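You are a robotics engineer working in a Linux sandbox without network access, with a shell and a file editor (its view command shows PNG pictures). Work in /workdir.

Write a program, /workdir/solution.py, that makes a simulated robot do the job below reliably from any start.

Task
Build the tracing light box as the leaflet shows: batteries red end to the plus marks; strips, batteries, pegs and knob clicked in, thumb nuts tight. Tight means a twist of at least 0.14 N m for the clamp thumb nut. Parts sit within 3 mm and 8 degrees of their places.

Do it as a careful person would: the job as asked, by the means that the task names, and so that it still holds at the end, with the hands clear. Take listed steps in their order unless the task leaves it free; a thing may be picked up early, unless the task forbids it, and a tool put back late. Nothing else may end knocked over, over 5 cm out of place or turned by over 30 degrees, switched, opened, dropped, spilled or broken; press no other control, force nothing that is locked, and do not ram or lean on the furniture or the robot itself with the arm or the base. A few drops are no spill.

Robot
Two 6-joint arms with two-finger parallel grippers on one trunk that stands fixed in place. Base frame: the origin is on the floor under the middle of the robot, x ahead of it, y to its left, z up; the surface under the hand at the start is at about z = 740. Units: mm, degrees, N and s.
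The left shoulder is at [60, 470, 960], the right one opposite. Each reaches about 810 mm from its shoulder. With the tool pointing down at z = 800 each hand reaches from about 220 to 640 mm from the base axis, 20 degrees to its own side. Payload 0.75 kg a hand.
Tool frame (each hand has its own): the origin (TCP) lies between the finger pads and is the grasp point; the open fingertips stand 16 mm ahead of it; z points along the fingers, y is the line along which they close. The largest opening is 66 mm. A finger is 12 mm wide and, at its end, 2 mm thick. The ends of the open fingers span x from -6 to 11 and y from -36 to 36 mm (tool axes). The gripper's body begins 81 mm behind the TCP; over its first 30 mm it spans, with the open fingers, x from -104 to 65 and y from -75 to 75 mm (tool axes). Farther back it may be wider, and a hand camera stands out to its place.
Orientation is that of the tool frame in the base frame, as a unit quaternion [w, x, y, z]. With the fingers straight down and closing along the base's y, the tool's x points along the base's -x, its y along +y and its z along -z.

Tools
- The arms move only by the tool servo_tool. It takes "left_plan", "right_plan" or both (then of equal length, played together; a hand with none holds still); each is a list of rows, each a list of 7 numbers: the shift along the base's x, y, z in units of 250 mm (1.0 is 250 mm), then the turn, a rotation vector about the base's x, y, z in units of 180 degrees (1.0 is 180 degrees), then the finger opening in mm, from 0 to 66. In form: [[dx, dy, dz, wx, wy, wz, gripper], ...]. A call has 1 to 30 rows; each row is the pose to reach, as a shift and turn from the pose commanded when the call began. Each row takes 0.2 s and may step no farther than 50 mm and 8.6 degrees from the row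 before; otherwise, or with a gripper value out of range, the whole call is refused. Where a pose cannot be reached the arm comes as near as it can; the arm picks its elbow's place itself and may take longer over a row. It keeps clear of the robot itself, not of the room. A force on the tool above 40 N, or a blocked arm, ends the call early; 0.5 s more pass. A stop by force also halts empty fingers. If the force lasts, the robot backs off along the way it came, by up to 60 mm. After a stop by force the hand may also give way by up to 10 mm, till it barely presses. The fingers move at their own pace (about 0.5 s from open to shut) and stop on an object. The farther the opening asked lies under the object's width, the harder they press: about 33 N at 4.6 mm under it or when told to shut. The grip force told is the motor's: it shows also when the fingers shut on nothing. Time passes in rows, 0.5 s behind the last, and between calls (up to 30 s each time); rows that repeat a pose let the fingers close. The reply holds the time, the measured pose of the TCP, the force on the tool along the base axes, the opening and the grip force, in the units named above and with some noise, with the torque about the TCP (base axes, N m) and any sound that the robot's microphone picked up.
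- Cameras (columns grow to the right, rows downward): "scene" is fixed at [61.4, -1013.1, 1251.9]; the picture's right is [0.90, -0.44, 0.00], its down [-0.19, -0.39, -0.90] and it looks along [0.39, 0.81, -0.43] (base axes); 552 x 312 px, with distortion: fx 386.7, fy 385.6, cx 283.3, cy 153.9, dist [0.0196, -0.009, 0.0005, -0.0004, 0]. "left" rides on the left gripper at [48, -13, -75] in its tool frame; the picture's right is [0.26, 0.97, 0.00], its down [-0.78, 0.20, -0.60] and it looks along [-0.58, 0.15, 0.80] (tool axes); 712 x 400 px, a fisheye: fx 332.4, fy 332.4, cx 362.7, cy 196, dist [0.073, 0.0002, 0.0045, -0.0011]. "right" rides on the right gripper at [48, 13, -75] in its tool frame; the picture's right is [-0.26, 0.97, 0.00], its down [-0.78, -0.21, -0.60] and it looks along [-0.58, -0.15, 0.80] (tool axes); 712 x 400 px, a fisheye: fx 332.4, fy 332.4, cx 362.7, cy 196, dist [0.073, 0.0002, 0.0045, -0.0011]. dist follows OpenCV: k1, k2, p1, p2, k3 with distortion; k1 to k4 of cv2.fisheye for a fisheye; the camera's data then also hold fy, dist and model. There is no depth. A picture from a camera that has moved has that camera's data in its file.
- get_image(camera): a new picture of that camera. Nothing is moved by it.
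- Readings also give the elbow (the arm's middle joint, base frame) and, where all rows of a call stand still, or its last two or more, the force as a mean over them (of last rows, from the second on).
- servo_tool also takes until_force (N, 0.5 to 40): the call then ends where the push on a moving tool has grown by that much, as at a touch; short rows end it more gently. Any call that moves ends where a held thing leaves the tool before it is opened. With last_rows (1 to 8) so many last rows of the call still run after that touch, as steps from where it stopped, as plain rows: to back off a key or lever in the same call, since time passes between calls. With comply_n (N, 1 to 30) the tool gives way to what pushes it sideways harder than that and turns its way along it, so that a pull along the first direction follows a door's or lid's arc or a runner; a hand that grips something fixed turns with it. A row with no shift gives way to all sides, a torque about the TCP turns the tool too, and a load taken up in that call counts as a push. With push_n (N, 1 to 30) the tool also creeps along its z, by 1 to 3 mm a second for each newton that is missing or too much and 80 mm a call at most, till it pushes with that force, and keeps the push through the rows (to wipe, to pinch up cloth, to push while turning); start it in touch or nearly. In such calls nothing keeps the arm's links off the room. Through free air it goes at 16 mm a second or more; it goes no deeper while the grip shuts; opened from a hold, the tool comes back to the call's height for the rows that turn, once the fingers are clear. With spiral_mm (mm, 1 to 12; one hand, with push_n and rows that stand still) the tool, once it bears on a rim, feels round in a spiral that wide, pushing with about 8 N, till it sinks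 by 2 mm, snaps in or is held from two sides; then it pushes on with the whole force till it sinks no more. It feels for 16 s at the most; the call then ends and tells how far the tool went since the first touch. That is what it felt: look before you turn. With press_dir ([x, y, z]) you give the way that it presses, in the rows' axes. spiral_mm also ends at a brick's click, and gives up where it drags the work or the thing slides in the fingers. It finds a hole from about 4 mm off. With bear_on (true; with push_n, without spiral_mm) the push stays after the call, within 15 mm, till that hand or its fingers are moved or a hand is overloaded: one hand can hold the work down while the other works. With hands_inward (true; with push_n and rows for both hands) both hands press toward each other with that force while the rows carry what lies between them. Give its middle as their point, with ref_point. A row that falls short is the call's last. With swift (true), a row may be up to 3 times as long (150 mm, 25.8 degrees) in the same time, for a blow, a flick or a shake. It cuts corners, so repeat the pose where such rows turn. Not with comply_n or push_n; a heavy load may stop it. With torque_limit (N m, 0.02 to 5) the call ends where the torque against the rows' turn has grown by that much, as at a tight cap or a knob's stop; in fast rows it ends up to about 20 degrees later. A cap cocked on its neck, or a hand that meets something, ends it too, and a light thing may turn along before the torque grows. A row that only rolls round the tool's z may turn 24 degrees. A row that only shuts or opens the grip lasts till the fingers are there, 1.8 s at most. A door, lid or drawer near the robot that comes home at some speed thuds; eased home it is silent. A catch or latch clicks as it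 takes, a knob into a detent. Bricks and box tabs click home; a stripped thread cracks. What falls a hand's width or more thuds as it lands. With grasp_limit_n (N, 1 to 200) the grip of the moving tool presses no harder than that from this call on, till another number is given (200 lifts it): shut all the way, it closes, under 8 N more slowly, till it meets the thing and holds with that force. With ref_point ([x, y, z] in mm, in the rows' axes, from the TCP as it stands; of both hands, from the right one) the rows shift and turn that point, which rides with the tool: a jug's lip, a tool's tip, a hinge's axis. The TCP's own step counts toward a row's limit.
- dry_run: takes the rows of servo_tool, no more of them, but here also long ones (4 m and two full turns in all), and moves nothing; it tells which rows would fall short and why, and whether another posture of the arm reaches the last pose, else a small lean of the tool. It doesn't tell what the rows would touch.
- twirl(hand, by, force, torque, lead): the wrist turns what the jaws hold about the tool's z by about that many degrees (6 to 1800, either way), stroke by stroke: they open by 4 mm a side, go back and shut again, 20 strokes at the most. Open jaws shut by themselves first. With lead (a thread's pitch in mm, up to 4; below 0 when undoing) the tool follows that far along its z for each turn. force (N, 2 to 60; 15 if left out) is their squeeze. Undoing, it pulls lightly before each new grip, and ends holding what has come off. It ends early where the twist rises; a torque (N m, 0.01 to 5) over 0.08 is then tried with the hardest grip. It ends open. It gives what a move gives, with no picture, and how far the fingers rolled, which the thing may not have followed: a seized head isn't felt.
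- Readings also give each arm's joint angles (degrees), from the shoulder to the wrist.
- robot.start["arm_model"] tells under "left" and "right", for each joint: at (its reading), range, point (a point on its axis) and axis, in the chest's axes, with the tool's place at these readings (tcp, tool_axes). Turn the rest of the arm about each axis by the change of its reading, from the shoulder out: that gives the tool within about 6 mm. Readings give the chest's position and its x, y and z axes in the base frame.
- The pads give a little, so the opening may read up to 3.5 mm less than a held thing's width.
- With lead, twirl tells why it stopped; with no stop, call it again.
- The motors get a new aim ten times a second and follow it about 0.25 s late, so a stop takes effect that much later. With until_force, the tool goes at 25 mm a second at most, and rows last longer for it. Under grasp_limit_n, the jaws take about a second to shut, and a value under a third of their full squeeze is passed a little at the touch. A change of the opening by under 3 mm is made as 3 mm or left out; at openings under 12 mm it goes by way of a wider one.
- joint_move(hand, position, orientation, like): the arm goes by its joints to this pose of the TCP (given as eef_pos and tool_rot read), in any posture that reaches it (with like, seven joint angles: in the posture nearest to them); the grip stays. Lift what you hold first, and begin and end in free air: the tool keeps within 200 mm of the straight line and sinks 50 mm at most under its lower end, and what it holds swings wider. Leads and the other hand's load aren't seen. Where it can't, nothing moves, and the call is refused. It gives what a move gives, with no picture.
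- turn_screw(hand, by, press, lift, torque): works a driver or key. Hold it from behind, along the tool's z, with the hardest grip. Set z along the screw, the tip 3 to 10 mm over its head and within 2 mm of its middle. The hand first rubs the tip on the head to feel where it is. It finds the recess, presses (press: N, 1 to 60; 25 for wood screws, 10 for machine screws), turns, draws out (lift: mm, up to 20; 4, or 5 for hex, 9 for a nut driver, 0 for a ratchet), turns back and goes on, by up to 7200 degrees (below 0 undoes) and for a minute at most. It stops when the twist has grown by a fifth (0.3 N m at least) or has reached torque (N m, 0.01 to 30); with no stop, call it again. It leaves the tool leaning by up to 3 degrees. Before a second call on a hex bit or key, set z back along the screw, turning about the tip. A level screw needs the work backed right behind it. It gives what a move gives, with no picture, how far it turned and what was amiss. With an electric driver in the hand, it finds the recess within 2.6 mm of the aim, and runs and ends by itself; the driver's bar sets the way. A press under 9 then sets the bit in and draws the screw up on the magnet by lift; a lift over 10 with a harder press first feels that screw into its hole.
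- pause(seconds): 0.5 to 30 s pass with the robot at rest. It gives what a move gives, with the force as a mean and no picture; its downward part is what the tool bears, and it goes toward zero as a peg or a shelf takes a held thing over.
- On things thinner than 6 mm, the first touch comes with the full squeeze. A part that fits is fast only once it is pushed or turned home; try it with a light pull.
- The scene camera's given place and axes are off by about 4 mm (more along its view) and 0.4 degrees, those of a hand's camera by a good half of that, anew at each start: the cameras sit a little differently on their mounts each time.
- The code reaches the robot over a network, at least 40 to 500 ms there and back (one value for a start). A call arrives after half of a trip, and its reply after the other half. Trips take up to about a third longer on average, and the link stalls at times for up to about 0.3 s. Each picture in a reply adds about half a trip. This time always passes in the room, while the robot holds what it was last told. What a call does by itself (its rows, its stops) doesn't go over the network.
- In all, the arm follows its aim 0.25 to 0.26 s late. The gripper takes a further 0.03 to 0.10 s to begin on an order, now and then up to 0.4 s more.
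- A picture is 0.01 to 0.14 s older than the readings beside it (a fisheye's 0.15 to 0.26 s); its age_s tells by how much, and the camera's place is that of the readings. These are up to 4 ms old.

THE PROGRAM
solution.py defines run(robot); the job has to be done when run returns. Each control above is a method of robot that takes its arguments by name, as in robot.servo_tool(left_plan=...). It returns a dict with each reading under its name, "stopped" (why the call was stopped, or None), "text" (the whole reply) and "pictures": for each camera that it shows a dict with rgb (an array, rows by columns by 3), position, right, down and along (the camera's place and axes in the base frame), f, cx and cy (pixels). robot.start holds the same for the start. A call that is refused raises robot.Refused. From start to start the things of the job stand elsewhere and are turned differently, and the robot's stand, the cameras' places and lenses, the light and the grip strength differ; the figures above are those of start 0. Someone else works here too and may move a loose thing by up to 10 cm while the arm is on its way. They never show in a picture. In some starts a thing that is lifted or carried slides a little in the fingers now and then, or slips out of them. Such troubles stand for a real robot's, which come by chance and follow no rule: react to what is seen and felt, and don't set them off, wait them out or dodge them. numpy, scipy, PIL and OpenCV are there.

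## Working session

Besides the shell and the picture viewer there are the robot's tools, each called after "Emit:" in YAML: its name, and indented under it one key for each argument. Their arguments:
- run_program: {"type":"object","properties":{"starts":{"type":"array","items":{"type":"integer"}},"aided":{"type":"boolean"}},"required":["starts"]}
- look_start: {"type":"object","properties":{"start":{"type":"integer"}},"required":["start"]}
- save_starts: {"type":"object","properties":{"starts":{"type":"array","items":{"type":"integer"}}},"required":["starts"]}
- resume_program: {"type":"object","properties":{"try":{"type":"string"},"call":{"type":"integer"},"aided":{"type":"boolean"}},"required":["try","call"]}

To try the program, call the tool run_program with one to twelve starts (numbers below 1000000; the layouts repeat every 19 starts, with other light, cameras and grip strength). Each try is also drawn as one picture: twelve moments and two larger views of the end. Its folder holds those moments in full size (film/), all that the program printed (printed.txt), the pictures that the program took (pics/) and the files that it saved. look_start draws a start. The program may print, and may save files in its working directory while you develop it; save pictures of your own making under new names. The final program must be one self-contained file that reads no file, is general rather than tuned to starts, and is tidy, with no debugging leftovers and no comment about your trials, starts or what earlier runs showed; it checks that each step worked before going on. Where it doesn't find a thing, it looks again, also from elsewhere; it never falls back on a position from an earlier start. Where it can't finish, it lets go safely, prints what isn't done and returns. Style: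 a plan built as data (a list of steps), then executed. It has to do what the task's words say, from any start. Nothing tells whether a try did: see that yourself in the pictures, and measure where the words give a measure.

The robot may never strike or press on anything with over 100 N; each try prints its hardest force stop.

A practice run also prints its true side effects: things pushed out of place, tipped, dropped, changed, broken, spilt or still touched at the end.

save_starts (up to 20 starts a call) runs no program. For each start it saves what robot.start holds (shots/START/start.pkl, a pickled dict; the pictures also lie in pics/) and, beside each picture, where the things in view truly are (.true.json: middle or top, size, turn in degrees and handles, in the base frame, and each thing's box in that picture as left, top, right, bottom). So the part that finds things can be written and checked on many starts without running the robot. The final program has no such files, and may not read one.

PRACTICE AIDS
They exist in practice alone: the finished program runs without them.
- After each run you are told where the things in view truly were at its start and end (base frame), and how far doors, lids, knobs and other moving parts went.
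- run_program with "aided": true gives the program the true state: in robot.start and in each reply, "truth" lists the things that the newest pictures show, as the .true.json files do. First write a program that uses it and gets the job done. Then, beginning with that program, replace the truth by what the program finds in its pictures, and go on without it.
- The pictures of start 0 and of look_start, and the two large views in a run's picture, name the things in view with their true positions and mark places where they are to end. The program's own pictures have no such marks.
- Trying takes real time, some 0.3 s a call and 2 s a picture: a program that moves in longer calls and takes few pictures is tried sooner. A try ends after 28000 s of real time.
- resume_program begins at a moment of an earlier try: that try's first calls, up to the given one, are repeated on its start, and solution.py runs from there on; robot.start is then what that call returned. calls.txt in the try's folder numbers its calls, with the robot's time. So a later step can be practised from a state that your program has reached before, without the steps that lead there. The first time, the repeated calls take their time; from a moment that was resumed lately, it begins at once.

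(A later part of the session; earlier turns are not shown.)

```bash
cd /workdir; cat > solution.py <<'E'
import numpy as np, pickle, time
from scipy.spatial.transform import Rotation as Rot
def q2R(q): return Rot.from_quat([q[1],q[2],q[3],q[0]]).as_matrix()
def R2q(R):
    q=Rot.from_matrix(R).as_quat(); return [float(q[3]),float(q[0]),float(q[1]),float(q[2])]
DOWN=np.diag([-1.,1,-1])
def Rz(a): return Rot.from_euler('z',a,degrees=True).as_matrix()
def Ry(a): return Rot.from_euler('y',a,degrees=True).as_matrix()
def run(robot):
    s=robot.start
    cmd={h:[np.array(s[h+'_eef_pos']),q2R(s[h+'_tool_rot'])] for h in('left','right')}
    log=[]
    def move(h,p,R,g=66):
        p0,R0=cmd[h]; p=np.array(p,float)
        d=p-p0; w=Rot.from_matrix(R@R0.T).as_rotvec()
        n=int(max(2,np.ceil(np.linalg.norm(d)/30),np.ceil(np.degrees(np.linalg.norm(w))/7)))
        rows=[list(d*(i+1)/n/250)+list(w*(i+1)/n/np.pi)+[g] for i in range(n)]
        rows+= [rows[-1]]*2
        r=robot.servo_tool(**{h+'_plan':[[float(v) for v in x] for x in rows]})
        cmd[h]=[p,R]
        print(h,p,r['text'],list(r['pictures']), [k for k in r if k not in s])
        log.append(r)
        return r
    move('left',[300,250,1000],DOWN)
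    R=Ry(-15)@DOWN
    for p in ([560,-100,1020],[620,-100,990],[640,-180,990],[640,-20,990],[600,-20,920],[600,-100,920],[600,-180,920]):
        move('right',p,R)
    r=robot.get_image(camera='right'); print(r['text']); log.append(r)
    move('right',[500,-100,950],DOWN)
    move('right',[500,-100,880],Ry(20)@DOWN)
    move('right',[500,-160,850],Ry(20)@DOWN)
    move('right',[500,-40,850],Ry(20)@DOWN)
    pickle.dump(log,open('log.pkl','wb'))
E
```

```text
(no output)
```

Emit:
run_program:
  starts: [0]
  aided: true

```text
start 0: the program ran to its end; ended at 22 s after 13 calls; force stops 0; side effects: none; picture: runs/003_start0/film.png
truly, at the start (base frame, mm): diffuser panel middle [536.0, 243.0, 762.0], turned -112.0 degrees; peg bar middle [385.0, 165.0, 761.0], turned -90.0 degrees; scale bar middle [325.0, 165.0, 761.0], turned -90.0 degrees; battery middle [655.0, -322.0, 747.0], turned -88.0 degrees; battery middle [606.0, -543.0, 747.0], turned -150.0 degrees; battery middle [448.0, -410.0, 756.0], turned 8.0 degrees; battery middle [369.0, -367.0, 756.0], turned 151.0 degrees; led strip middle [530.0, -285.0, 755.0], turned -90.0 degrees; led strip middle [337.0, -272.0, 755.0], turned -70.0 degrees; led strip middle [511.0, -399.0, 755.0], turned 155.0 degrees; led strip middle [598.0, -438.0, 755.0], turned -135.0 degrees; led strip middle [376.0, -533.0, 746.0], turned 178.0 degrees; clamp thumb nut middle [286.0, 34.0, 755.0], turned 92.0 degrees; clamp thumb nut middle [545.0, 77.0, 755.0], turned -93.0 degrees; clamp thumb nut middle [399.0, 16.0, 755.0], turned -85.0 degrees; clamp thumb nut middle [398.0, -118.0, 755.0], turned 130.0 degrees
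truly, at the end (base frame, mm): diffuser panel middle [536.0, 243.0, 762.0], turned -112.0 degrees; peg bar middle [385.0, 165.0, 761.0], turned -90.0 degrees; scale bar middle [325.0, 165.0, 761.0], turned -90.0 degrees; battery middle [655.0, -322.0, 747.0], turned -88.0 degrees; battery middle [606.0, -543.0, 747.0], turned -150.0 degrees; battery middle [448.0, -410.0, 756.0], turned 8.0 degrees; battery middle [369.0, -367.0, 756.0], turned 151.0 degrees; led strip middle [530.0, -285.0, 755.0], turned -90.0 degrees; led strip middle [337.0, -272.0, 755.0], turned -70.0 degrees; led strip middle [511.0, -399.0, 755.0], turned 155.0 degrees; led strip middle [598.0, -438.0, 755.0], turned -135.0 degrees; led strip middle [376.0, -533.0, 746.0], turned 178.0 degrees; clamp thumb nut middle [286.0, 34.0, 755.0], turned 92.0 degrees; clamp thumb nut middle [545.0, 77.0, 755.0], turned -93.0 degrees; clamp thumb nut middle [399.0, 16.0, 755.0], turned -85.0 degrees; clamp thumb nut middle [398.0, -118.0, 755.0], turned 130.0 degrees

right_tool_rot: [-0.191, 0.0, 0.982, -0.002]
right_contact_force: [-10.4, -5.4, -0.9]
right_mean force: [-9.82, -5.03, -0.84]
right_ft_torque: [0.01, -0.14, -0.07]
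right_opening: 65.9
right_gripper_force: 0.1
right_joint angles: [29.8, 29.6, 0.0, 78.7, 10.6, 91.2, 28.1]
right_elbow: [233.8, -371.0, 1190.9]
right joints allow a turn about the tool's z of: [140.0, -200.0]
chest position: [0.1, -0.0, 959.8]
chest axes: [[1.0, 0.0, 0.0], [0.0, 1.0, 0.0], [0.0, 0.0, 1.0]] [] ['left_mean force', 'right_mean force', "right joints allow a turn about the tool's z of"]
right [ 500. -160.  850.] time: 20.4
left_eef_pos: [300.0, 246.7, 1005.5]
left_tool_rot: [-0.001, 0.001, 1.0, -0.004]
left_contact_force: [2.9, -3.0, 0.3]
left_mean force: [3.1, -3.4, -0.09]
left_ft_torque: [0.02, -0.08, 0.02]
left_opening: 65.9
left_gripper_force: 0.1
left_joint angles: [42.7, -5.1, 0.0, 106.4, 0.4, 78.5, 42.4]
left_elbow: [84.2, 448.0, 1263.9]
right_eef_pos: [408.1, -287.1, 878.3]
right_tool_rot: [-0.197, 0.003, 0.98, -0.002]
right_contact_force: [10.9, 5.8, -1.6]
right_mean force: [10.07, 5.34, -2.53]
right_ft_torque: [-0.02, 0.13, -0.1]
right_opening: 65.9
right_gripper_force: 0.0
right_joint angles: [23.3, 28.3, 0.0, 88.1, 8.7, 84.8, 21.2]
right_elbow: [238.9, -392.9, 1196.0]
right joints allow a turn about the tool's z of: [150.0, -190.0]
chest position: [0.1, -0.0, 959.8]
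chest axes: [[1.0, 0.0, 0.0], [0.0, 1.0, 0.0], [0.0, 0.0, 1.0]] [] ['left_mean force', 'right_mean force', "right joints allow a turn about the tool's z of"]
right [500. -40. 850.] time: 22.3
left_eef_pos: [300.0, 246.8, 1005.6]
left_tool_rot: [-0.001, 0.001, 1.0, -0.004]
left_contact_force: [2.7, -3.4, -0.5]
left_mean force: [2.69, -3.25, -0.2]
left_ft_torque: [0.0, -0.05, 0.1]
left_opening: 65.9
left_gripper_force: 0.0
left_joint angles: [42.7, -5.1, 0.0, 106.4, 0.4, 78.5, 42.4]
left_elbow: [84.2, 448.0, 1263.9]
right_eef_pos: [408.9, -173.3, 880.5]
right_tool_rot: [-0.192, 0.002, 0.981, -0.002]
right_contact_force: [-10.4, -8.2, -1.3]
right_mean force: [-10.15, -7.17, -0.24]
right_ft_torque: [0.06, -0.11, 0.05]
right_opening: 65.9
right_gripper_force: 0.1
right_joint angles: [35.1, 38.3, 0.0, 69.7, 12.3, 90.4, 33.3]
right_elbow: [251.0, -335.8, 1157.9]
right joints allow a turn about the tool's z of: [140.0, -200.0]
chest position: [0.1, -0.0, 959.8]
chest axes: [[1.0, 0.0, 0.0], [0.0, 1.0, 0.0], [0.0, 0.0, 1.0]] [] ['left_mean force', 'right_mean force', "right joints allow a turn about the tool's z of"]
```

```bash
cd /workdir/runs/003_start0; ls . pics film; cat calls.txt; grep -v "^left\|chest\|elbow\|opening\|gripper_f" printed.txt | head -120
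```

```text
.:
calls.txt
film
film.png
log.pkl
pics
printed.txt
solution.py

film:
00_0s.png
01_0s.png
02_5s.png
03_5s.png
04_11s.png
05_11s.png
06_17s.png
07_17s.png
08_22s.png
09_22s.png
10_22s.png
11_22s.png

pics:
000_left.json
000_left.png
000_right.json
000_right.png
000_scene.json
000_scene.png
011_right.json
011_right.png
1 2.6 s servo_tool
2 5.5 s servo_tool
3 6.3 s servo_tool
4 8.1 s servo_tool
5 9.4 s servo_tool
6 11.3 s servo_tool
7 13.0 s servo_tool
8 14.7 s servo_tool
9 14.9 s get_image
10 17.1 s servo_tool
11 18.7 s servo_tool
12 20.4 s servo_tool
13 22.3 s servo_tool
right_eef_pos: [339.6, -308.3, 1065.8]
right_tool_rot: [-0.009, -0.001, 1.0, -0.004]
right_contact_force: [0.4, -0.1, 0.2]
right_mean force: [-0.02, 0.02, 0.14]
right_ft_torque: [-0.04, -0.03, 0.0]
right_joint angles: [30.0, -6.1, 0.0, 96.0, 0.1, 91.3, 29.9]
right [ 560. -100. 1020.] time: 5.5
right_eef_pos: [532.6, -128.3, 1020.3]
right_tool_rot: [0.11, 0.003, 0.994, -0.004]
right_contact_force: [-4.6, -4.3, 0.0]
right_ft_torque: [0.14, 0.01, -0.07]
right_joint angles: [38.7, 52.4, 0.0, 14.1, -8.5, 103.6, 36.3]
right hand out of reach, approached as far as the arm can: row 10 (row 10: the arm is stretched; short by 13.0 mm and 1.0 degrees)
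right joints allow a turn about the tool's z of: [140.0, -210.0]
right [ 620. -100.  990.] time: 6.3
right_eef_pos: [532.8, -127.9, 1017.9]
right_tool_rot: [0.109, 0.001, 0.994, -0.005]
right_contact_force: [-3.4, -3.5, 1.2]
right_ft_torque: [0.12, -0.04, -0.06]
right_joint angles: [38.7, 53.2, 0.0, 13.0, -8.5, 104.2, 36.1]
right hand out of reach, approached as far as the arm can: row 1 (row 1: the arm is stretched; short by 20.0 mm and 0.0 degrees)
right joints allow a turn about the tool's z of: [140.0, -210.0]
right [ 640. -180.  990.] time: 8.1
right_eef_pos: [554.5, -206.0, 1008.0]
right_tool_rot: [0.102, 0.001, 0.995, -0.008]
right_contact_force: [18.2, 11.1, 5.2]
right_mean force: [17.44, 10.66, 4.2]
right_ft_torque: [-0.09, 0.04, -0.1]
right_joint angles: [30.5, 37.5, 0.0, 44.6, -6.7, 88.3, 30.2]
right joints allow a turn about the tool's z of: [140.0, -200.0]
right [640. -20. 990.] time: 9.4
right_eef_pos: [550.1, -149.4, 1016.5]
right_tool_rot: [0.109, -0.003, 0.994, -0.005]
right_contact_force: [-5.3, -3.0, 0.1]
right_ft_torque: [0.09, 0.01, 0.13]
right_joint angles: [35.8, 53.0, 0.0, 13.7, -7.9, 103.2, 32.9]
right hand out of reach, approached as far as the arm can: row 3 (row 3: the arm is stretched; short by 21.0 mm and 0.0 degrees)
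right joints allow a turn about the tool's z of: [140.0, -200.0]
right [600. -20. 920.] time: 11.3
right_eef_pos: [512.0, -151.4, 937.7]
right_tool_rot: [0.104, -0.002, 0.995, -0.009]
right_contact_force: [14.2, 9.4, 0.3]
right_mean force: [13.37, 9.81, 0.98]
right_ft_torque: [-0.01, 0.14, 0.1]
right_joint angles: [38.1, 35.8, 0.0, 60.9, -8.3, 74.6, 39.4]
right joints allow a turn about the tool's z of: [130.0, -210.0]
right [ 600. -100.  920.] time: 13.0
right_eef_pos: [510.5, -228.2, 941.4]
right_tool_rot: [0.105, -0.001, 0.995, -0.006]
right_contact_force: [11.2, 7.7, -0.1]
right_mean force: [11.56, 7.13, 0.36]
right_ft_torque: [-0.07, 0.06, -0.1]
right_joint angles: [30.8, 25.7, 0.0, 77.3, -7.3, 67.2, 33.0]
right joints allow a turn about the tool's z of: [140.0, -200.0]
right [ 600. -180.  920.] time: 14.7
right_eef_pos: [508.3, -307.7, 943.6]
right_tool_rot: [0.105, -0.001, 0.995, -0.002]
right_contact_force: [11.3, 5.0, -0.3]
right_mean force: [11.1, 5.05, 0.04]
right_ft_torque: [-0.1, 0.08, -0.06]
right_joint angles: [21.9, 18.4, 0.0, 88.4, -5.3, 62.3, 23.8]
right joints allow a turn about the tool's z of: [150.0, -190.0]
taken
right [ 500. -100.  950.] time: 17.1
right_eef_pos: [408.1, -232.6, 973.4]
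right_tool_rot: [-0.028, 0.002, 1.0, -0.008]
right_contact_force: [-1.6, -0.8, -4.8]
right_mean force: [0.03, -0.67, -4.71]
right_ft_torque: [0.07, -0.09, 0.01]
right_joint angles: [33.8, 15.7, 0.0, 85.8, 1.1, 81.7, 33.8]
right joints allow a turn about the tool's z of: [140.0, -200.0]
right [ 500. -100.  880.] time: 18.7
right_eef_pos: [405.6, -229.6, 912.2]
right_tool_rot: [-0.191, 0.0, 0.982, -0.002]
right_contact_force: [-10.4, -5.4, -0.9]
right_mean force: [-9.82, -5.03, -0.84]
right_ft_torque: [0.01, -0.14, -0.07]
right_joint angles: [29.8, 29.6, 0.0, 78.7, 10.6, 91.2, 28.1]
right joints allow a turn about the tool's z of: [140.0, -200.0]
right [ 500. -160.  850.] time: 20.4
right_eef_pos: [408.1, -287.1, 878.3]
right_tool_rot: [-0.197, 0.003, 0.98, -0.002]
right_contact_force: [10.9, 5.8, -1.6]
right_mean force: [10.07, 5.34, -2.53]
right_ft_torque: [-0.02, 0.13, -0.1]
right_joint angles: [23.3, 28.3, 0.0, 88.1, 8.7, 84.8, 21.2]
right joints allow a turn about the tool's z of: [150.0, -190.0]
right [500. -40. 850.] time: 22.3
right_eef_pos: [408.9, -173.3, 880.5]
right_tool_rot: [-0.192, 0.002, 0.981, -0.002]
right_contact_force: [-10.4, -8.2, -1.3]
right_mean force: [-10.15, -7.17, -0.24]
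right_ft_torque: [0.06, -0.11, 0.05]
right_joint angles: [35.1, 38.3, 0.0, 69.7, 12.3, 90.4, 33.3]
right joints allow a turn about the tool's z of: [140.0, -200.0]
```

View /workdir/runs/003_start0/film.png

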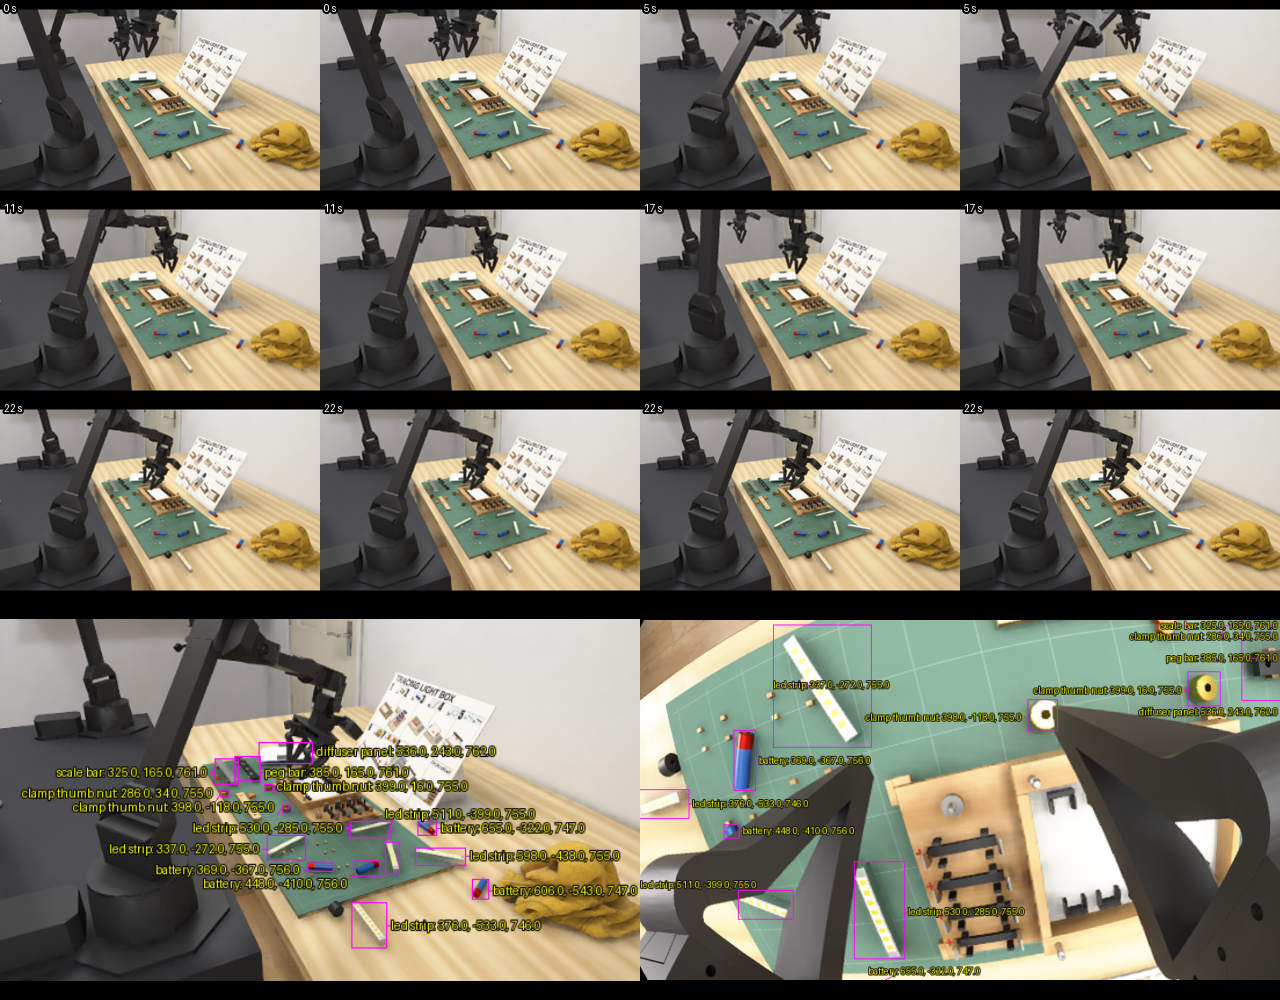

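```bash
cd /workdir; cat > kin0.py <<'E'
import pickle, numpy as np
from scipy.spatial.transform import Rotation as Rot
np.set_printoptions(precision=3,suppress=True)
for st in (0,1,5,9):
  s=pickle.load(open(f'shots/{st}/start.pkl','rb'))
  for h in('left','right'):
    m=s['arm_model'][h]
    P=np.array(m['point']);A=np.array(m['axis']);tcp=np.array(m['tcp']);R=np.array(m['tool_axes']).T
    # go to zero
    at=np.array(m['at'])
    P=P.copy();A=A.copy()
    for j in range(7):
        if j==2: continue
        Q=Rot.from_rotvec(A[j]/np.linalg.norm(A[j])*np.radians(-at[j])).as_matrix()
        for k in range(j+1,7):
            P[k]=Q@(P[k]-P[j])+P[j];A[k]=Q@A[k]
        tcp=Q@(tcp-P[j])+P[j];R=Q@R
    if st==0: print(h,P,A)
    print(tcp,R.ravel(), s['chest position'],s['chest axes'])
E
python3 kin0.py; python3 - <<'E'
import pickle,numpy as np,cv2
s=pickle.load(open('/workdir/shots/0/start.pkl','rb'))
p=s['pictures']['scene']
def ray(u,v):
    d=p['right']*(u-p['cx'])/p['f']+p['down']*(v-p['cy'])/p['fy']+p['along'];return d
for u,v in[(303,133),(380,176),(392,160),(426,165)]:
    d=ray(u,v);print(p['position']+d*(740-p['position'][2])/d[2])
for u,v,y in[(341,46,90),(426,75,-290)]:
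    d=ray(u,v);print(p['position']+d*(y-p['position'][1])/d[1])
E
```

```text
left [[ 60.    470.    -48.1  ]
 [ 60.    470.      0.   ]
 [ 60.    470.      0.   ]
 [119.579 469.999 300.005]
 [119.596 469.96  499.963]
 [119.505 470.051 599.955]
 [119.458 470.028 704.785]] [[ 0.  0. -1.]
 [-0.  1.  0.]
 [ 0.  0.  0.]
 [-0.  1.  0.]
 [ 0.  0. -1.]
 [ 0.  1.  0.]
 [-0.  0. -1.]]
[119.395 470.067 799.713] [ 1.     0.001 -0.001 -0.001  1.    -0.     0.001  0.     1.   ] [0.1, -0.0, 959.8] [[1.0, 0.0004, 0.0], [-0.0004, 1.0, 0.0], [0.0, 0.0, 1.0]]
right [[  60.    -470.     -48.   ]
 [  60.    -470.       0.   ]
 [  60.    -470.       0.   ]
 [ 119.586 -469.987  300.048]
 [ 119.61  -470.012  500.008]
 [ 119.571 -469.956  599.969]
 [ 119.503 -470.038  704.791]] [[ 0.  0.  1.]
 [-0.  1.  0.]
 [ 0.  0.  0.]
 [-0.  1. -0.]
 [-0. -0.  1.]
 [-0.  1.  0.]
 [-0.  0.  1.]]
[ 119.481 -469.978  799.71 ] [ 1.    -0.001 -0.001  0.001  1.     0.     0.001 -0.     1.   ] [0.1, -0.0, 959.8] [[1.0, 0.0004, 0.0], [-0.0004, 1.0, 0.0], [0.0, 0.0, 1.0]]
[119.517 469.966 799.777] [ 1.     0.001 -0.001 -0.001  1.     0.     0.001 -0.     1.   ] [-0.0, 0.0, 960.2] [[1.0, 0.0004, 0.0], [-0.0004, 1.0, 0.0], [0.0, 0.0, 1.0]]
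[ 119.377 -470.042  799.771] [ 1.    -0.001 -0.001  0.001  1.    -0.     0.001  0.     1.   ] [-0.0, 0.0, 960.2] [[1.0, 0.0004, 0.0], [-0.0004, 1.0, 0.0], [0.0, 0.0, 1.0]]
[119.576 469.973 799.826] [ 1.     0.001 -0.001 -0.001  1.     0.     0.001 -0.     1.   ] [0.1, 0.0, 959.9] [[1.0, 0.0, 0.0], [0.0, 1.0, 0.0], [0.0, 0.0, 1.0]]
[ 119.516 -470.073  799.744] [ 1.    -0.001 -0.001  0.001  1.    -0.     0.001  0.     1.   ] [0.1, 0.0, 959.9] [[1.0, 0.0, 0.0], [0.0, 1.0, 0.0], [0.0, 0.0, 1.0]]
[119.384 469.983 799.796] [ 1.     0.001 -0.001 -0.001  1.    -0.     0.001  0.     1.   ] [-0.0, -0.0, 960.1] [[1.0, 0.0, 0.0], [0.0, 1.0, 0.0], [0.0, 0.0, 1.0]]
[ 119.485 -469.933  799.791] [ 1.    -0.001 -0.001  0.001  1.    -0.     0.001 -0.     1.   ] [-0.0, -0.0, 960.1] [[1.0, 0.0, 0.0], [0.0, 1.0, 0.0], [0.0, 0.0, 1.0]]
[661.61207629  66.36124678 740.        ]
[ 704.00063697 -295.47813568  740.        ]
[ 798.71560876 -232.47628807  740.        ]
[ 865.43036159 -300.89263949  740.        ]
[ 811.76898604   90.         1018.8291665 ]
[ 819.81568791 -290.         1005.60552249]
```

```bash
cd /workdir; cat > ex.py <<'E'
import numpy as np, pickle, time, cv2
from scipy.spatial.transform import Rotation as Rot
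def q2R(q): return Rot.from_quat([q[1],q[2],q[3],q[0]]).as_matrix()
def R2q(R):
    q=Rot.from_matrix(R).as_quat(); return [float(q[3]),float(q[0]),float(q[1]),float(q[2])]
DOWN=np.diag([-1.,1,-1])
def Rz(a): return Rot.from_euler('z',a,degrees=True).as_matrix()
def Ry(a): return Rot.from_euler('y',a,degrees=True).as_matrix()
def Rx(a): return Rot.from_euler('x',a,degrees=True).as_matrix()
class X:
    def __init__(s,robot):
        s.robot=robot; s.r=robot.start; s.log=[]; s.g={'left':66,'right':66}
    def pose(s,h): return np.array(s.r[h+'_eef_pos']),q2R(s.r[h+'_tool_rot'])
    def move(s,h,p,R,g=None,it=2,**kw):
        if g is not None: s.g[h]=g
        for k in range(it):
            p0,R0=s.pose(h); p=np.array(p,float)
            d=p-p0; w=Rot.from_matrix(R@R0.T).as_rotvec()
            n=int(max(2,np.ceil(np.linalg.norm(d)/30),np.ceil(np.degrees(np.linalg.norm(w))/7)))
            rows=[list(d*(i+1)/n/250)+list(w*(i+1)/n/np.pi)+[s.g[h]] for i in range(n)]
            rows+= [rows[-1]]*2
            s.r=s.robot.servo_tool(**{h+'_plan':[[float(v) for v in x] for x in rows[:30]]},**kw)
        p0,R0=s.pose(h)
        print(h,p,'err',(p0-p).round(1),np.degrees(Rot.from_matrix(R0@R.T).as_rotvec()).round(1),s.r['stopped'],[l for l in s.r['text'].split('\n') if 'reach' in l])
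    def pic(s,c):
        r=s.robot.get_image(camera=c); s.log.append((c,s.r,r)); return r
    def save(s): pickle.dump(s.log,open('log.pkl','wb'))
E
cat > solution.py <<'E'
import sys; sys.path.insert(0,'/workdir')
from ex import *
def run(robot):
    x=X(robot)
    x.move('left',[300,350,1000],DOWN)
    x.move('right',[480,-200,1000],Ry(-15)@DOWN); x.pic('right')
    for z in (1000,900):
      for y in (-240,-170,-100,-30):
        R=Rz(15 if y>-50 else 0)@Ry(-35)@DOWN
        x.move('right',[690 if z==1000 else 660,y if y<-50 else y-30,z],R); x.pic('right')
    x.move('right',[500,-150,950],Rz(40)@Ry(-5)@DOWN);x.pic('right')
    x.move('right',[500,-150,850],Rz(40)@Ry(-5)@DOWN);x.pic('right')
    x.move('right',[520,-220,830],Rz(90)@DOWN);x.pic('right')
    x.move('right',[520,-170,830],Rz(90)@DOWN,it=1);x.pic('right')
    x.move('right',[420,-150,830],DOWN);x.pic('right')
    x.move('right',[420,-250,830],DOWN,g=0);x.pic('right')
    x.move('right',[420,-250,830],DOWN,g=20);x.pic('right')
    x.save()
E
```

```text
(no output)
```

Emit:
run_program:
  starts: [0]
  aided: true

```text
start 0: the program ran to its end; ended at 58 s after 49 calls; force stops 0; side effects: none; picture: runs/004_start0/film.png
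truly, at the start (base frame, mm): diffuser panel middle [536.0, 243.0, 762.0], turned -112.0 degrees; peg bar middle [385.0, 165.0, 761.0], turned -90.0 degrees; scale bar middle [325.0, 165.0, 761.0], turned -90.0 degrees; battery middle [655.0, -322.0, 747.0], turned -88.0 degrees; battery middle [606.0, -543.0, 747.0], turned -150.0 degrees; battery middle [448.0, -410.0, 756.0], turned 8.0 degrees; battery middle [369.0, -367.0, 756.0], turned 151.0 degrees; led strip middle [530.0, -285.0, 755.0], turned -90.0 degrees; led strip middle [337.0, -272.0, 755.0], turned -70.0 degrees; led strip middle [511.0, -399.0, 755.0], turned 155.0 degrees; led strip middle [598.0, -438.0, 755.0], turned -135.0 degrees; led strip middle [376.0, -533.0, 746.0], turned 178.0 degrees; clamp thumb nut middle [286.0, 34.0, 755.0], turned 92.0 degrees; clamp thumb nut middle [545.0, 77.0, 755.0], turned -93.0 degrees; clamp thumb nut middle [399.0, 16.0, 755.0], turned -85.0 degrees; clamp thumb nut middle [398.0, -118.0, 755.0], turned 130.0 degrees
truly, at the end (base frame, mm): diffuser panel middle [536.0, 243.0, 762.0], turned -112.0 degrees; peg bar middle [385.0, 165.0, 761.0], turned -90.0 degrees; scale bar middle [325.0, 165.0, 761.0], turned -90.0 degrees; battery middle [655.0, -322.0, 747.0], turned -88.0 degrees; battery middle [606.0, -543.0, 747.0], turned -150.0 degrees; battery middle [448.0, -410.0, 756.0], turned 8.0 degrees; battery middle [369.0, -367.0, 756.0], turned 151.0 degrees; led strip middle [530.0, -285.0, 755.0], turned -90.0 degrees; led strip middle [337.0, -272.0, 755.0], turned -70.0 degrees; led strip middle [511.0, -399.0, 755.0], turned 155.0 degrees; led strip middle [598.0, -438.0, 755.0], turned -135.0 degrees; led strip middle [376.0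, -533.0, 746.0], turned 178.0 degrees; clamp thumb nut middle [286.0, 34.0, 755.0], turned 92.0 degrees; clamp thumb nut middle [545.0, 77.0, 755.0], turned -93.0 degrees; clamp thumb nut middle [399.0, 16.0, 755.0], turned -85.0 degrees; clamp thumb nut middle [398.0, -118.0, 755.0], turned 130.0 degrees
left [ 300.  350. 1000.] err [-1.2  0.8 -0.5] [-0.2  0.2 -0.1] None []
right [ 480. -200. 1000.] err [ 0.5  0.1 -1.2] [ 0.  -0.2 -0.1] None []
right [ 690. -240. 1000.] err [ 0.6  2.5 -3.5] [0.1 0.4 0.1] None []
right [ 690. -170. 1000.] err [  1.3 -57.3   2.8] [ 0.  -0.7 -0.5] None ['right hand out of reach, approached as far as the arm can: row 1 (row 1: the arm is stretched; short by 26.0 mm and 0.0 degrees)']
right [ 690. -100. 1000.] err [  -0.9 -123.1   -0.8] [ 0.1 -0.2 -0.4] None ['right hand out of reach, approached as far as the arm can: row 1 (row 1: the arm is stretched; short by 22.0 mm and 0.0 degrees)']
right [ 690.  -60. 1000.] err [  -2.2 -155.9  -10.8] [ -0.3   0.3 -14.9] None ['right hand out of reach, approached as far as the arm can: row 1 (row 1: the arm is stretched; short by 23.0 mm and 2.0 degrees)']
right [ 660. -240.  900.] err [-1.5 -1.5  1.4] [ 0.1 -0.3 -0.2] None []
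right [ 660. -170.  900.] err [ 2.5 -1.9  0.2] [ 0.  -0.2 -0.1] None []
right [ 660. -100.  900.] err [ -2.4 -22.4  -0.3] [-0.1  0.3 -0.4] None ['right hand out of reach, approached as far as the arm can: row 1 (row 1: the arm is stretched; short by 10.0 mm and 0.0 degrees)']
right [660. -60. 900.] err [ -3.8 -53.2 -16.4] [ -0.5   0.9 -11.9] None ['right hand out of reach, approached as far as the arm can: row 1 (row 1: the arm is stretched; short by 11.0 mm and 2.0 degrees)']
right [ 500. -150.  950.] err [-0.5 -0.8 -0.2] [0.3 0.3 0. ] None []
right [ 500. -150.  850.] err [-3.9 -2.8 -4.6] [-0.6  0.4  0.5] None []
right [ 520. -220.  830.] err [ 1.1  2.2 -3.7] [0.1 0.2 0.4] None []
right [ 520. -170.  830.] err [ 1.3 -3.6  3.1] [ 0.1 -0.4  0. ] None []
right [ 420. -150.  830.] err [-0.4  1.4 -0.3] [-0.1  0.  -0.1] None []
right [ 420. -250.  830.] err [-0.9  0.4  2.2] [ 0.2 -0.2  0.5] None []
right [ 420. -250.  830.] err [ 0.1 -0.4  2.3] [ 0.  -0.5  0. ] None []
```

```bash
cd /workdir; ls runs/004_start0/pics | grep png | tr '\n' ' '; cat > mont.py <<'E'
import sys,cv2,numpy as np
def mont(fs,out,cols=2,sc=1,rot=False):
    ims=[]
    for f in fs:
        im=cv2.imread(f) if isinstance(f,str) else f
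        if rot: im=im[::-1,::-1].copy()
        if sc!=1: im=cv2.resize(im,None,fx=sc,fy=sc,interpolation=cv2.INTER_CUBIC if sc>1 else cv2.INTER_AREA)
        if isinstance(f,str): cv2.putText(im,f.split('/')[-1][:-4],(3,12),0,0.4,(0,0,255),1)
        ims.append(im)
    h=max(i.shape[0] for i in ims);w=max(i.shape[1] for i in ims)
    W=np.zeros((h*((len(ims)+cols-1)//cols),w*cols,3),np.uint8)
    for k,i in enumerate(ims): W[k//cols*h:k//cols*h+i.shape[0],k%cols*w:k%cols*w+i.shape[1]]=i
    cv2.imwrite(out,W)
if __name__=='__main__':
    mont(sys.argv[5:],sys.argv[1],int(sys.argv[2]),float(sys.argv[3]),int(sys.argv[4]))
E
f=($(ls runs/004_start0/pics/*right.png)); python3 mont.py v/a.png 2 1 1 ${f[@]:1:2} ${f[@]:5:4};  python3 mont.py v/b.png 2 1 0 ${f[@]:10:8}
```

```text
000_left.png 000_right.png 000_scene.png 006_right.png 010_right.png 013_right.png 016_right.png 020_right.png 023_right.png 027_right.png 030_right.png 034_right.png 038_right.png 041_right.png 045_right.png 047_right.png 051_right.png 055_right.png 058_right.png 
```

View /workdir/v/a.png

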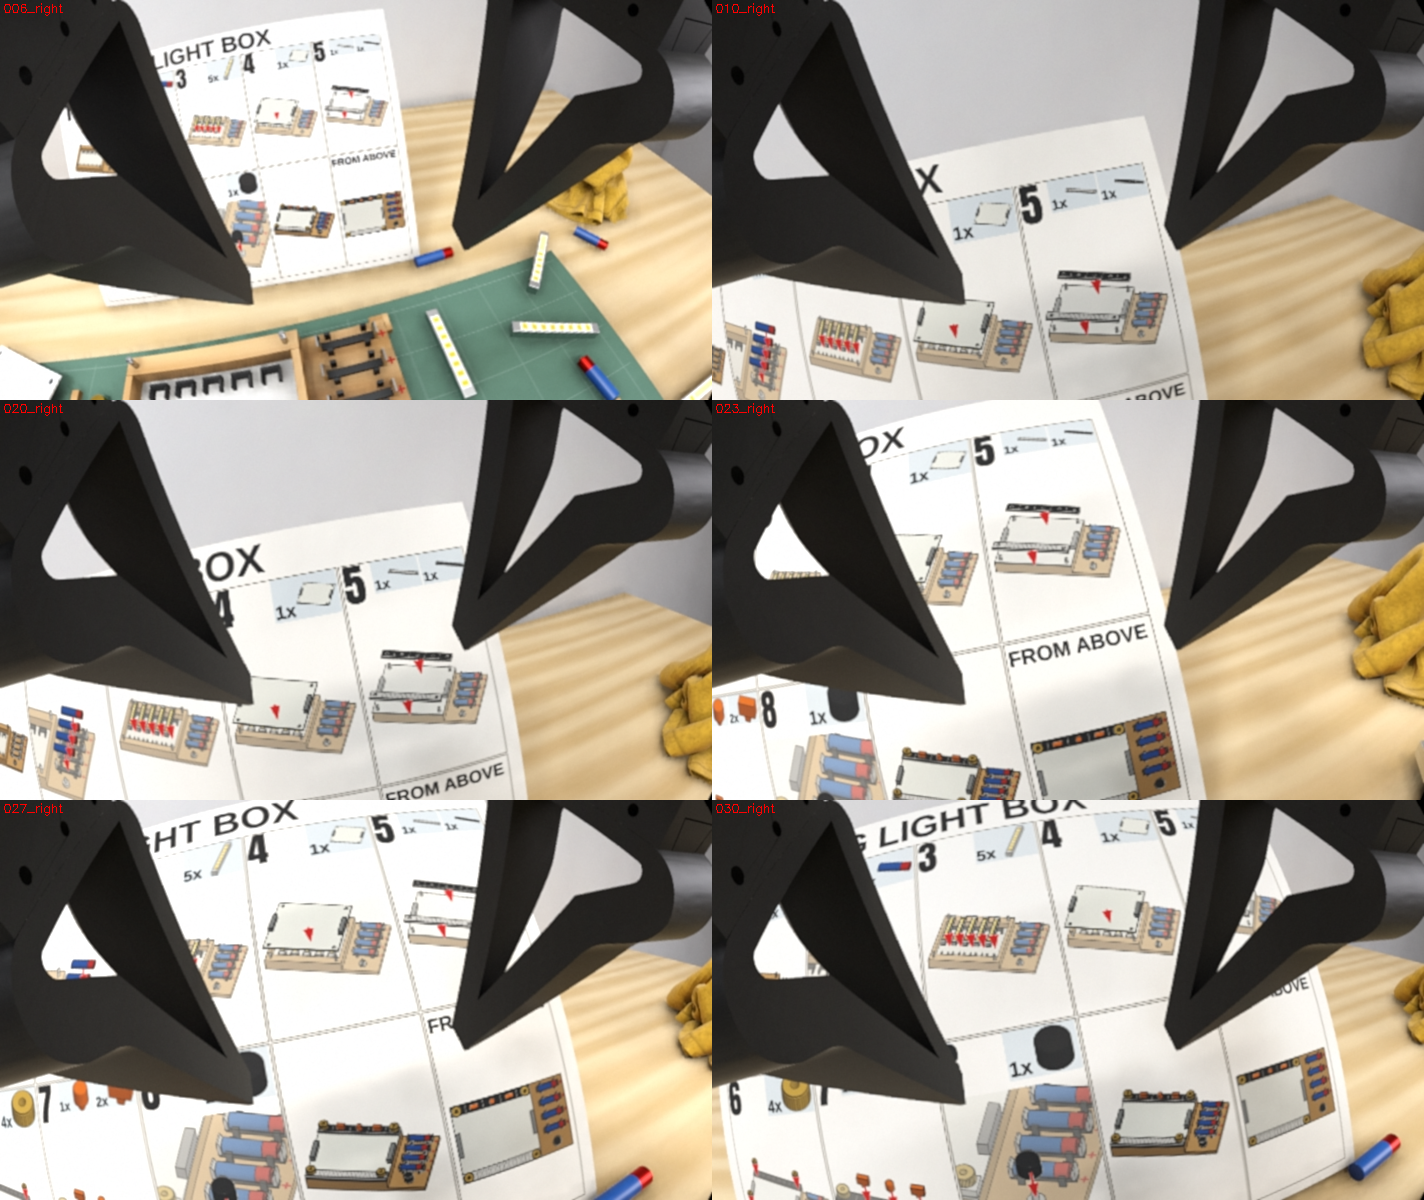

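View /workdir/v/b.png

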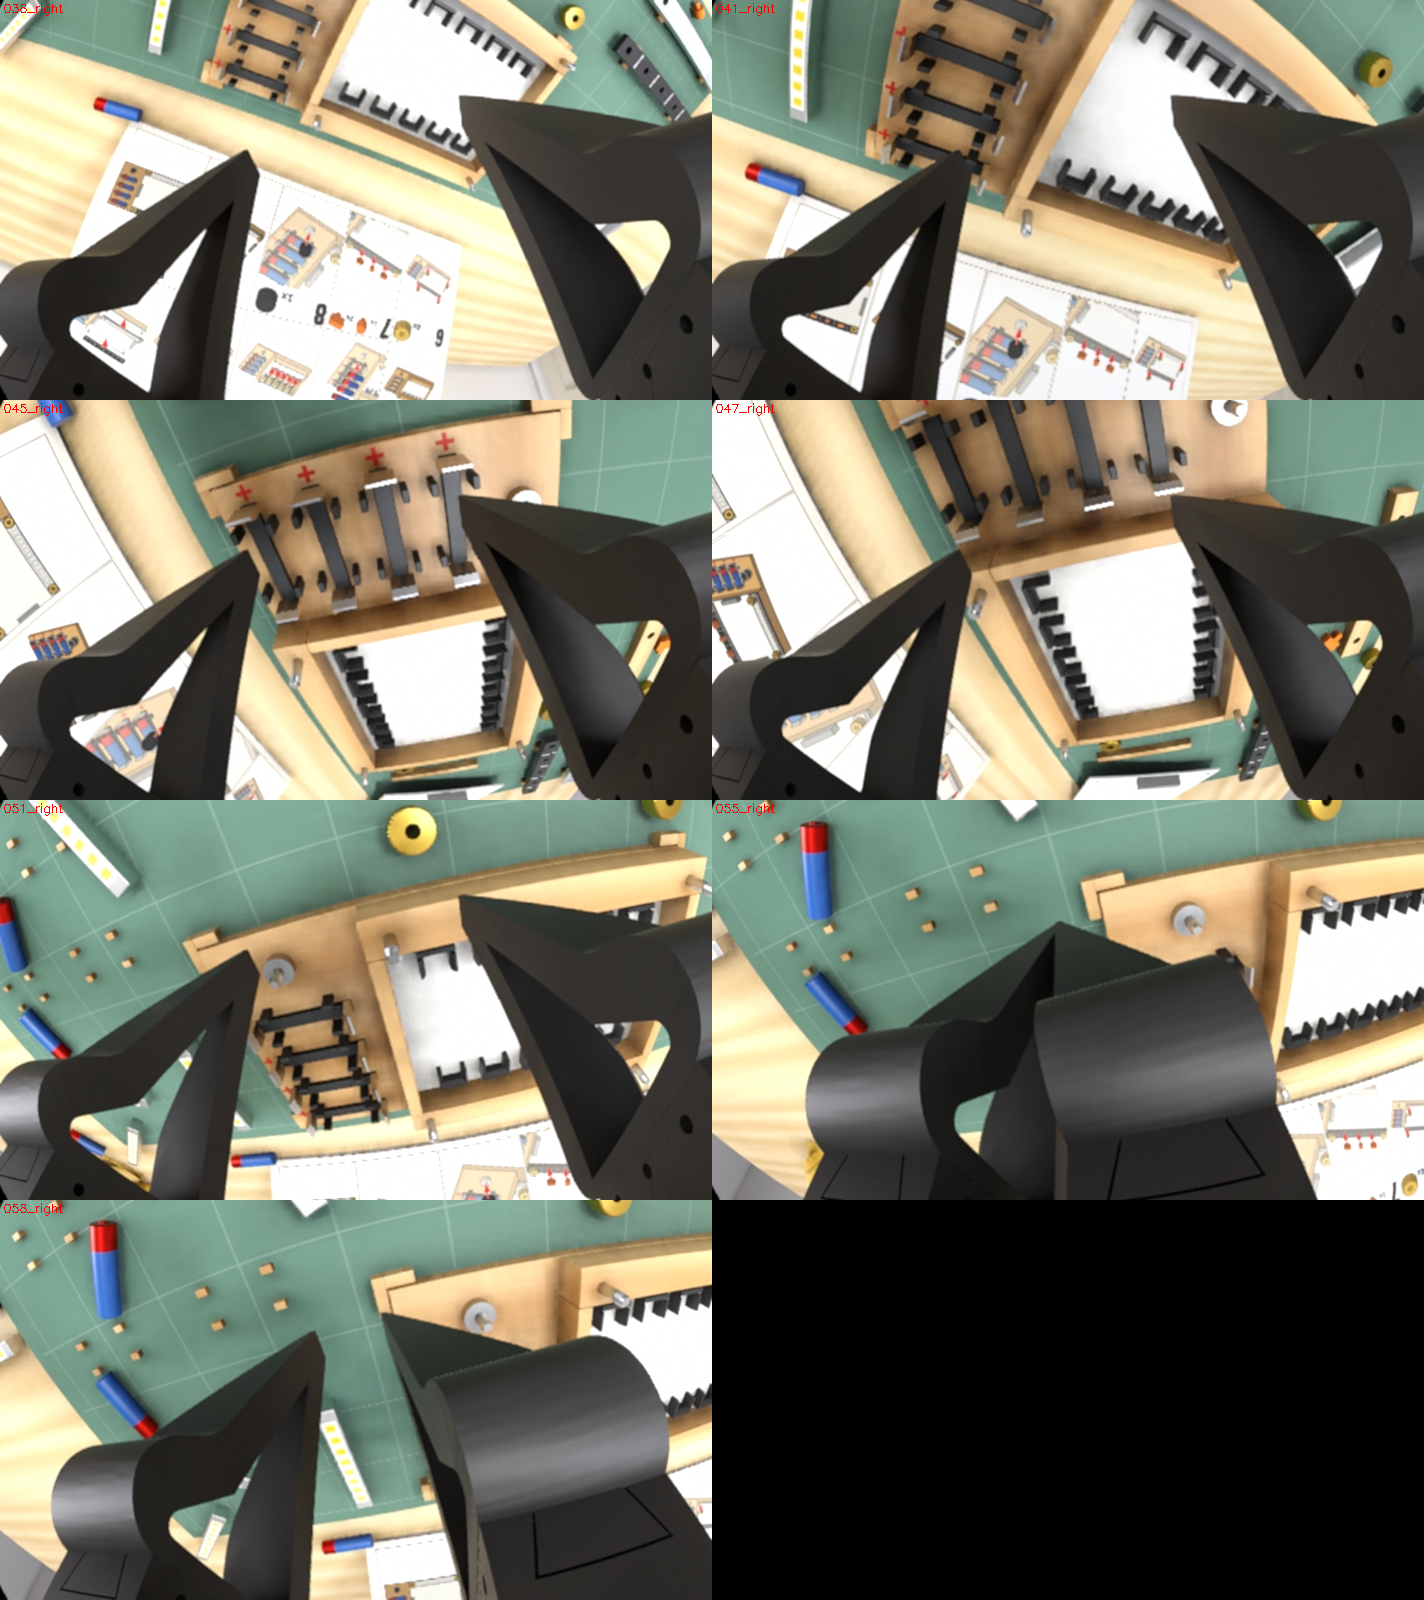

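```bash
cd /workdir; cat >> ex.py <<'E'
SH={'left':np.array([60.,470,960]),'right':np.array([60.,-470,960])}
def reach(h,p,R): return np.linalg.norm(np.array(p)-199.8*R[:,2]-SH[h])
def aim(h,tgt,az,tilt,back,side=25):
    """tool tilted outward by tilt, heading az, target 'back' mm ahead of TCP"""
    R=Rz(az)@Ry(-tilt)@DOWN
    return np.array(tgt)-back*R[:,2]-side*R[:,0],R
def view(x,h,tgt,az,back,tilt=0,side=10,zmin=815):
    for t in range(tilt,66,3):
        p,R=aim(h,tgt,az,t,back,side)
        p[2]=max(p[2],zmin)
        if reach(h,p,R)<595: break
    else: print('skip',tgt,az); return
    p0,_=x.pose(h)
    x.move(h,p,R,it=1 if np.linalg.norm(p-p0)<200 else 2); x.pic(h)
E
cat > solution.py <<'E'
import sys; sys.path.insert(0,'/workdir')
from ex import *
def run(robot):
    x=X(robot)
    x.move('left',[300,400,1000],DOWN)
    h='right'
    for tg in ([350,-400,750],[500,-400,750],[330,-250,750],[520,-280,750],[330,-100,750]):
        view(x,h,tg,0,150)
    for az,t in ((0,0),(45,0),(90,0),(135,0),(90,35),(45,40),(0,35)):
        for tg in ([470,-185,760],[540,-185,760]):
            view(x,h,tg,az,55,t)
    for az,t in ((0,0),(45,0),(90,0),(45,40)):
        for tg in ([450,-110,760],[560,-100,760]):
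            view(x,h,tg,az,55,t)
    view(x,h,[330,-470,745],0,30,zmin=780)
    view(x,h,[330,-470,745],90,30,40,zmin=780)
    view(x,h,[369,-367,756],60,30,zmin=785)
    view(x,h,[369,-367,756],60,30,45,zmin=785)
    view(x,h,[337,-272,756],110,35,zmin=790)
    view(x,h,[337,-272,756],110,35,45,zmin=790)
    view(x,h,[337,-272,756],20,35,45,zmin=790)
    view(x,h,[398,-118,756],45,30,zmin=790)
    view(x,h,[398,-118,756],45,30,50,zmin=790)
    view(x,h,[320,-60,756],45,40,zmin=795)
    view(x,h,[320,-60,756],45,40,45,zmin=795)
    x.move('right',[300,-400,1000],DOWN)
    h='left'
    for tg in ([330,200,750],[500,200,750],[330,0,750],[480,0,750]):
        view(x,h,tg,-20,150)
    for az,t in ((-10,0),(-45,0),(-90,0),(-45,40)):
        for tg in ([450,10,760],[560,10,760]):
            view(x,h,tg,az,55,t)
    for az,t in ((0,0),(0,40),(-90,0),(-90,40)):
        for tg in ([355,210,760],[355,120,760]):
            view(x,h,tg,az,45,t,zmin=795)
    for az,t in ((-20,0),(-20,45),(-100,0),(-100,45)):
        for tg in ([500,200,770],[560,290,770]):
            view(x,h,tg,az,60,t)
    x.save()
E
```

```text
(no output)
```

Emit:
run_program:
  starts: [0]
  aided: true

```text
start 0: the program ran to its end; ended at 178 s after 142 calls; force stops 0; side effects: none; picture: runs/005_start0/film.png
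truly, at the start (base frame, mm): diffuser panel middle [536.0, 243.0, 762.0], turned -112.0 degrees; peg bar middle [385.0, 165.0, 761.0], turned -90.0 degrees; scale bar middle [325.0, 165.0, 761.0], turned -90.0 degrees; battery middle [655.0, -322.0, 747.0], turned -88.0 degrees; battery middle [606.0, -543.0, 747.0], turned -150.0 degrees; battery middle [448.0, -410.0, 756.0], turned 8.0 degrees; battery middle [369.0, -367.0, 756.0], turned 151.0 degrees; led strip middle [530.0, -285.0, 755.0], turned -90.0 degrees; led strip middle [337.0, -272.0, 755.0], turned -70.0 degrees; led strip middle [511.0, -399.0, 755.0], turned 155.0 degrees; led strip middle [598.0, -438.0, 755.0], turned -135.0 degrees; led strip middle [376.0, -533.0, 746.0], turned 178.0 degrees; clamp thumb nut middle [286.0, 34.0, 755.0], turned 92.0 degrees; clamp thumb nut middle [545.0, 77.0, 755.0], turned -93.0 degrees; clamp thumb nut middle [399.0, 16.0, 755.0], turned -85.0 degrees; clamp thumb nut middle [398.0, -118.0, 755.0], turned 130.0 degrees
truly, at the end (base frame, mm): diffuser panel middle [538.0, 242.0, 762.0], turned -112.0 degrees; peg bar middle [387.0, 164.0, 761.0], turned -90.0 degrees; scale bar middle [327.0, 165.0, 761.0], turned -90.0 degrees; battery middle [655.0, -322.0, 747.0], turned -88.0 degrees; battery middle [606.0, -543.0, 747.0], turned -150.0 degrees; battery middle [449.0, -410.0, 756.0], turned 8.0 degrees; battery middle [370.0, -367.0, 756.0], turned 150.0 degrees; led strip middle [531.0, -286.0, 755.0], turned -90.0 degrees; led strip middle [338.0, -272.0, 755.0], turned -70.0 degrees; led strip middle [512.0, -400.0, 755.0], turned 155.0 degrees; led strip middle [599.0, -439.0, 755.0], turned -135.0 degrees; led strip middle [376.0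, -533.0, 746.0], turned 178.0 degrees; clamp thumb nut middle [288.0, 34.0, 755.0], turned 92.0 degrees; clamp thumb nut middle [547.0, 76.0, 755.0], turned -93.0 degrees; clamp thumb nut middle [401.0, 15.0, 755.0], turned -85.0 degrees; clamp thumb nut middle [399.0, -119.0, 755.0], turned 130.0 degrees
      5.80384653 815.74398888] err [1.5 1.9 4.9] [-1.1  1.4  0.3] None []
left [560.          34.23801893 815.        ] err [-3.  -3.  -3.2] [ 0.  -0.1  0.1] None []
left [430.41818093  29.58181907 815.        ] err [22.1 15.1 -2.4] [ 1.5 -0.9  2.7] None []
left [540.41818093  29.58181907 815.        ] err [-21.5 -12.5   4.3] [-0.4  0.3 -2.4] None []
left [365. 210. 805.] err [-1.  -1.2  0.1] [-0.1  0.1  0.5] None []
left [365. 120. 805.] err [0.9 5.2 3.8] [-0.1 -0.3  0.3] None []
left [333.735002   210.         800.89987604] err [ 3.  -2.7 -0.7] [ 0.3  0.2 -0.5] None []
left [333.735002   120.         800.89987604] err [-2.2  1.8  3.8] [-0.4 -0.3  0.4] None []
left [355. 200. 805.] err [-2.6 -3.5 -0.3] [-0.1  1.9 -0. ] None []
left [355. 110. 805.] err [ 1.5  3.2 -0.2] [ 0.5 -0.3 -0.2] None []
left [355.         231.264998   800.89987604] err [ 2.3 -6.   0.2] [-0.5  0.2  0.4] None []
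left [355.         141.264998   800.89987604] err [-3.3  4.3  2. ] [-0.1  0.2  0.3] None []
left [509.39692621 196.57979857 830.        ] err [-1.4 -1.9 -4.8] [ 1.2  0.3 -1. ] None []
left [569.39692621 286.57979857 830.        ] err [-0.4 -0.7 -2.3] [-0.2  0.2  0.5] None []
left [466.77684878 212.09223813 819.49747468] err [22.4 17.7 -3.5] [3.1 7.9 0.7] None ["left hand out of reach, approached as far as the arm can: row 6 (row 6: the arm can't take that pose from this posture; short by 4.0 mm and 2.0 degrees)"]
left [526.77684878 302.09223813 819.49747468] err [-3.1 -7.   2.5] [ 0.7  0.1 -0.4] None []
left [498.26351822 190.15192247 830.        ] err [ 25.2 104.8  -8. ] [-41.6 -24.5  74.9] None ['left hand out of reach, approached as far as the arm can: row 1 (row 1: joint 4, 6 at its end (1 is at the shoulder); short by 7.0 mm and 7.0 degrees)']
left [558.26351822 280.15192247 830.        ] err [-34.7  14.8  -7.9] [-41.6 -24.5  74.9] None ['left hand out of reach, approached as far as the arm can: row 1 (row 1: joint 4, 6 at its end (1 is at the shoulder); short by 3.0 mm and 7.0 degrees)']
left [506.1393902  234.81821202 819.49747468] err [17.5 60.7  2.6] [ 0.5 -0.3 79.9] None ['left hand out of reach, approached as far as the arm can: row 1 (row 1: joint 4, 6 at its end (1 is at the shoulder); short by 4.0 mm and 6.0 degrees)']
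left [566.1393902  324.81821202 819.49747468] err [-42.5 -28.9   2.7] [ 0.6 -0.2 80.1] None ['left hand out of reach, approached as far as the arm can: row 1 (row 1: joint 4, 6 at its end (1 is at the shoulder); short by 5.0 mm and 7.0 degrees)']
```

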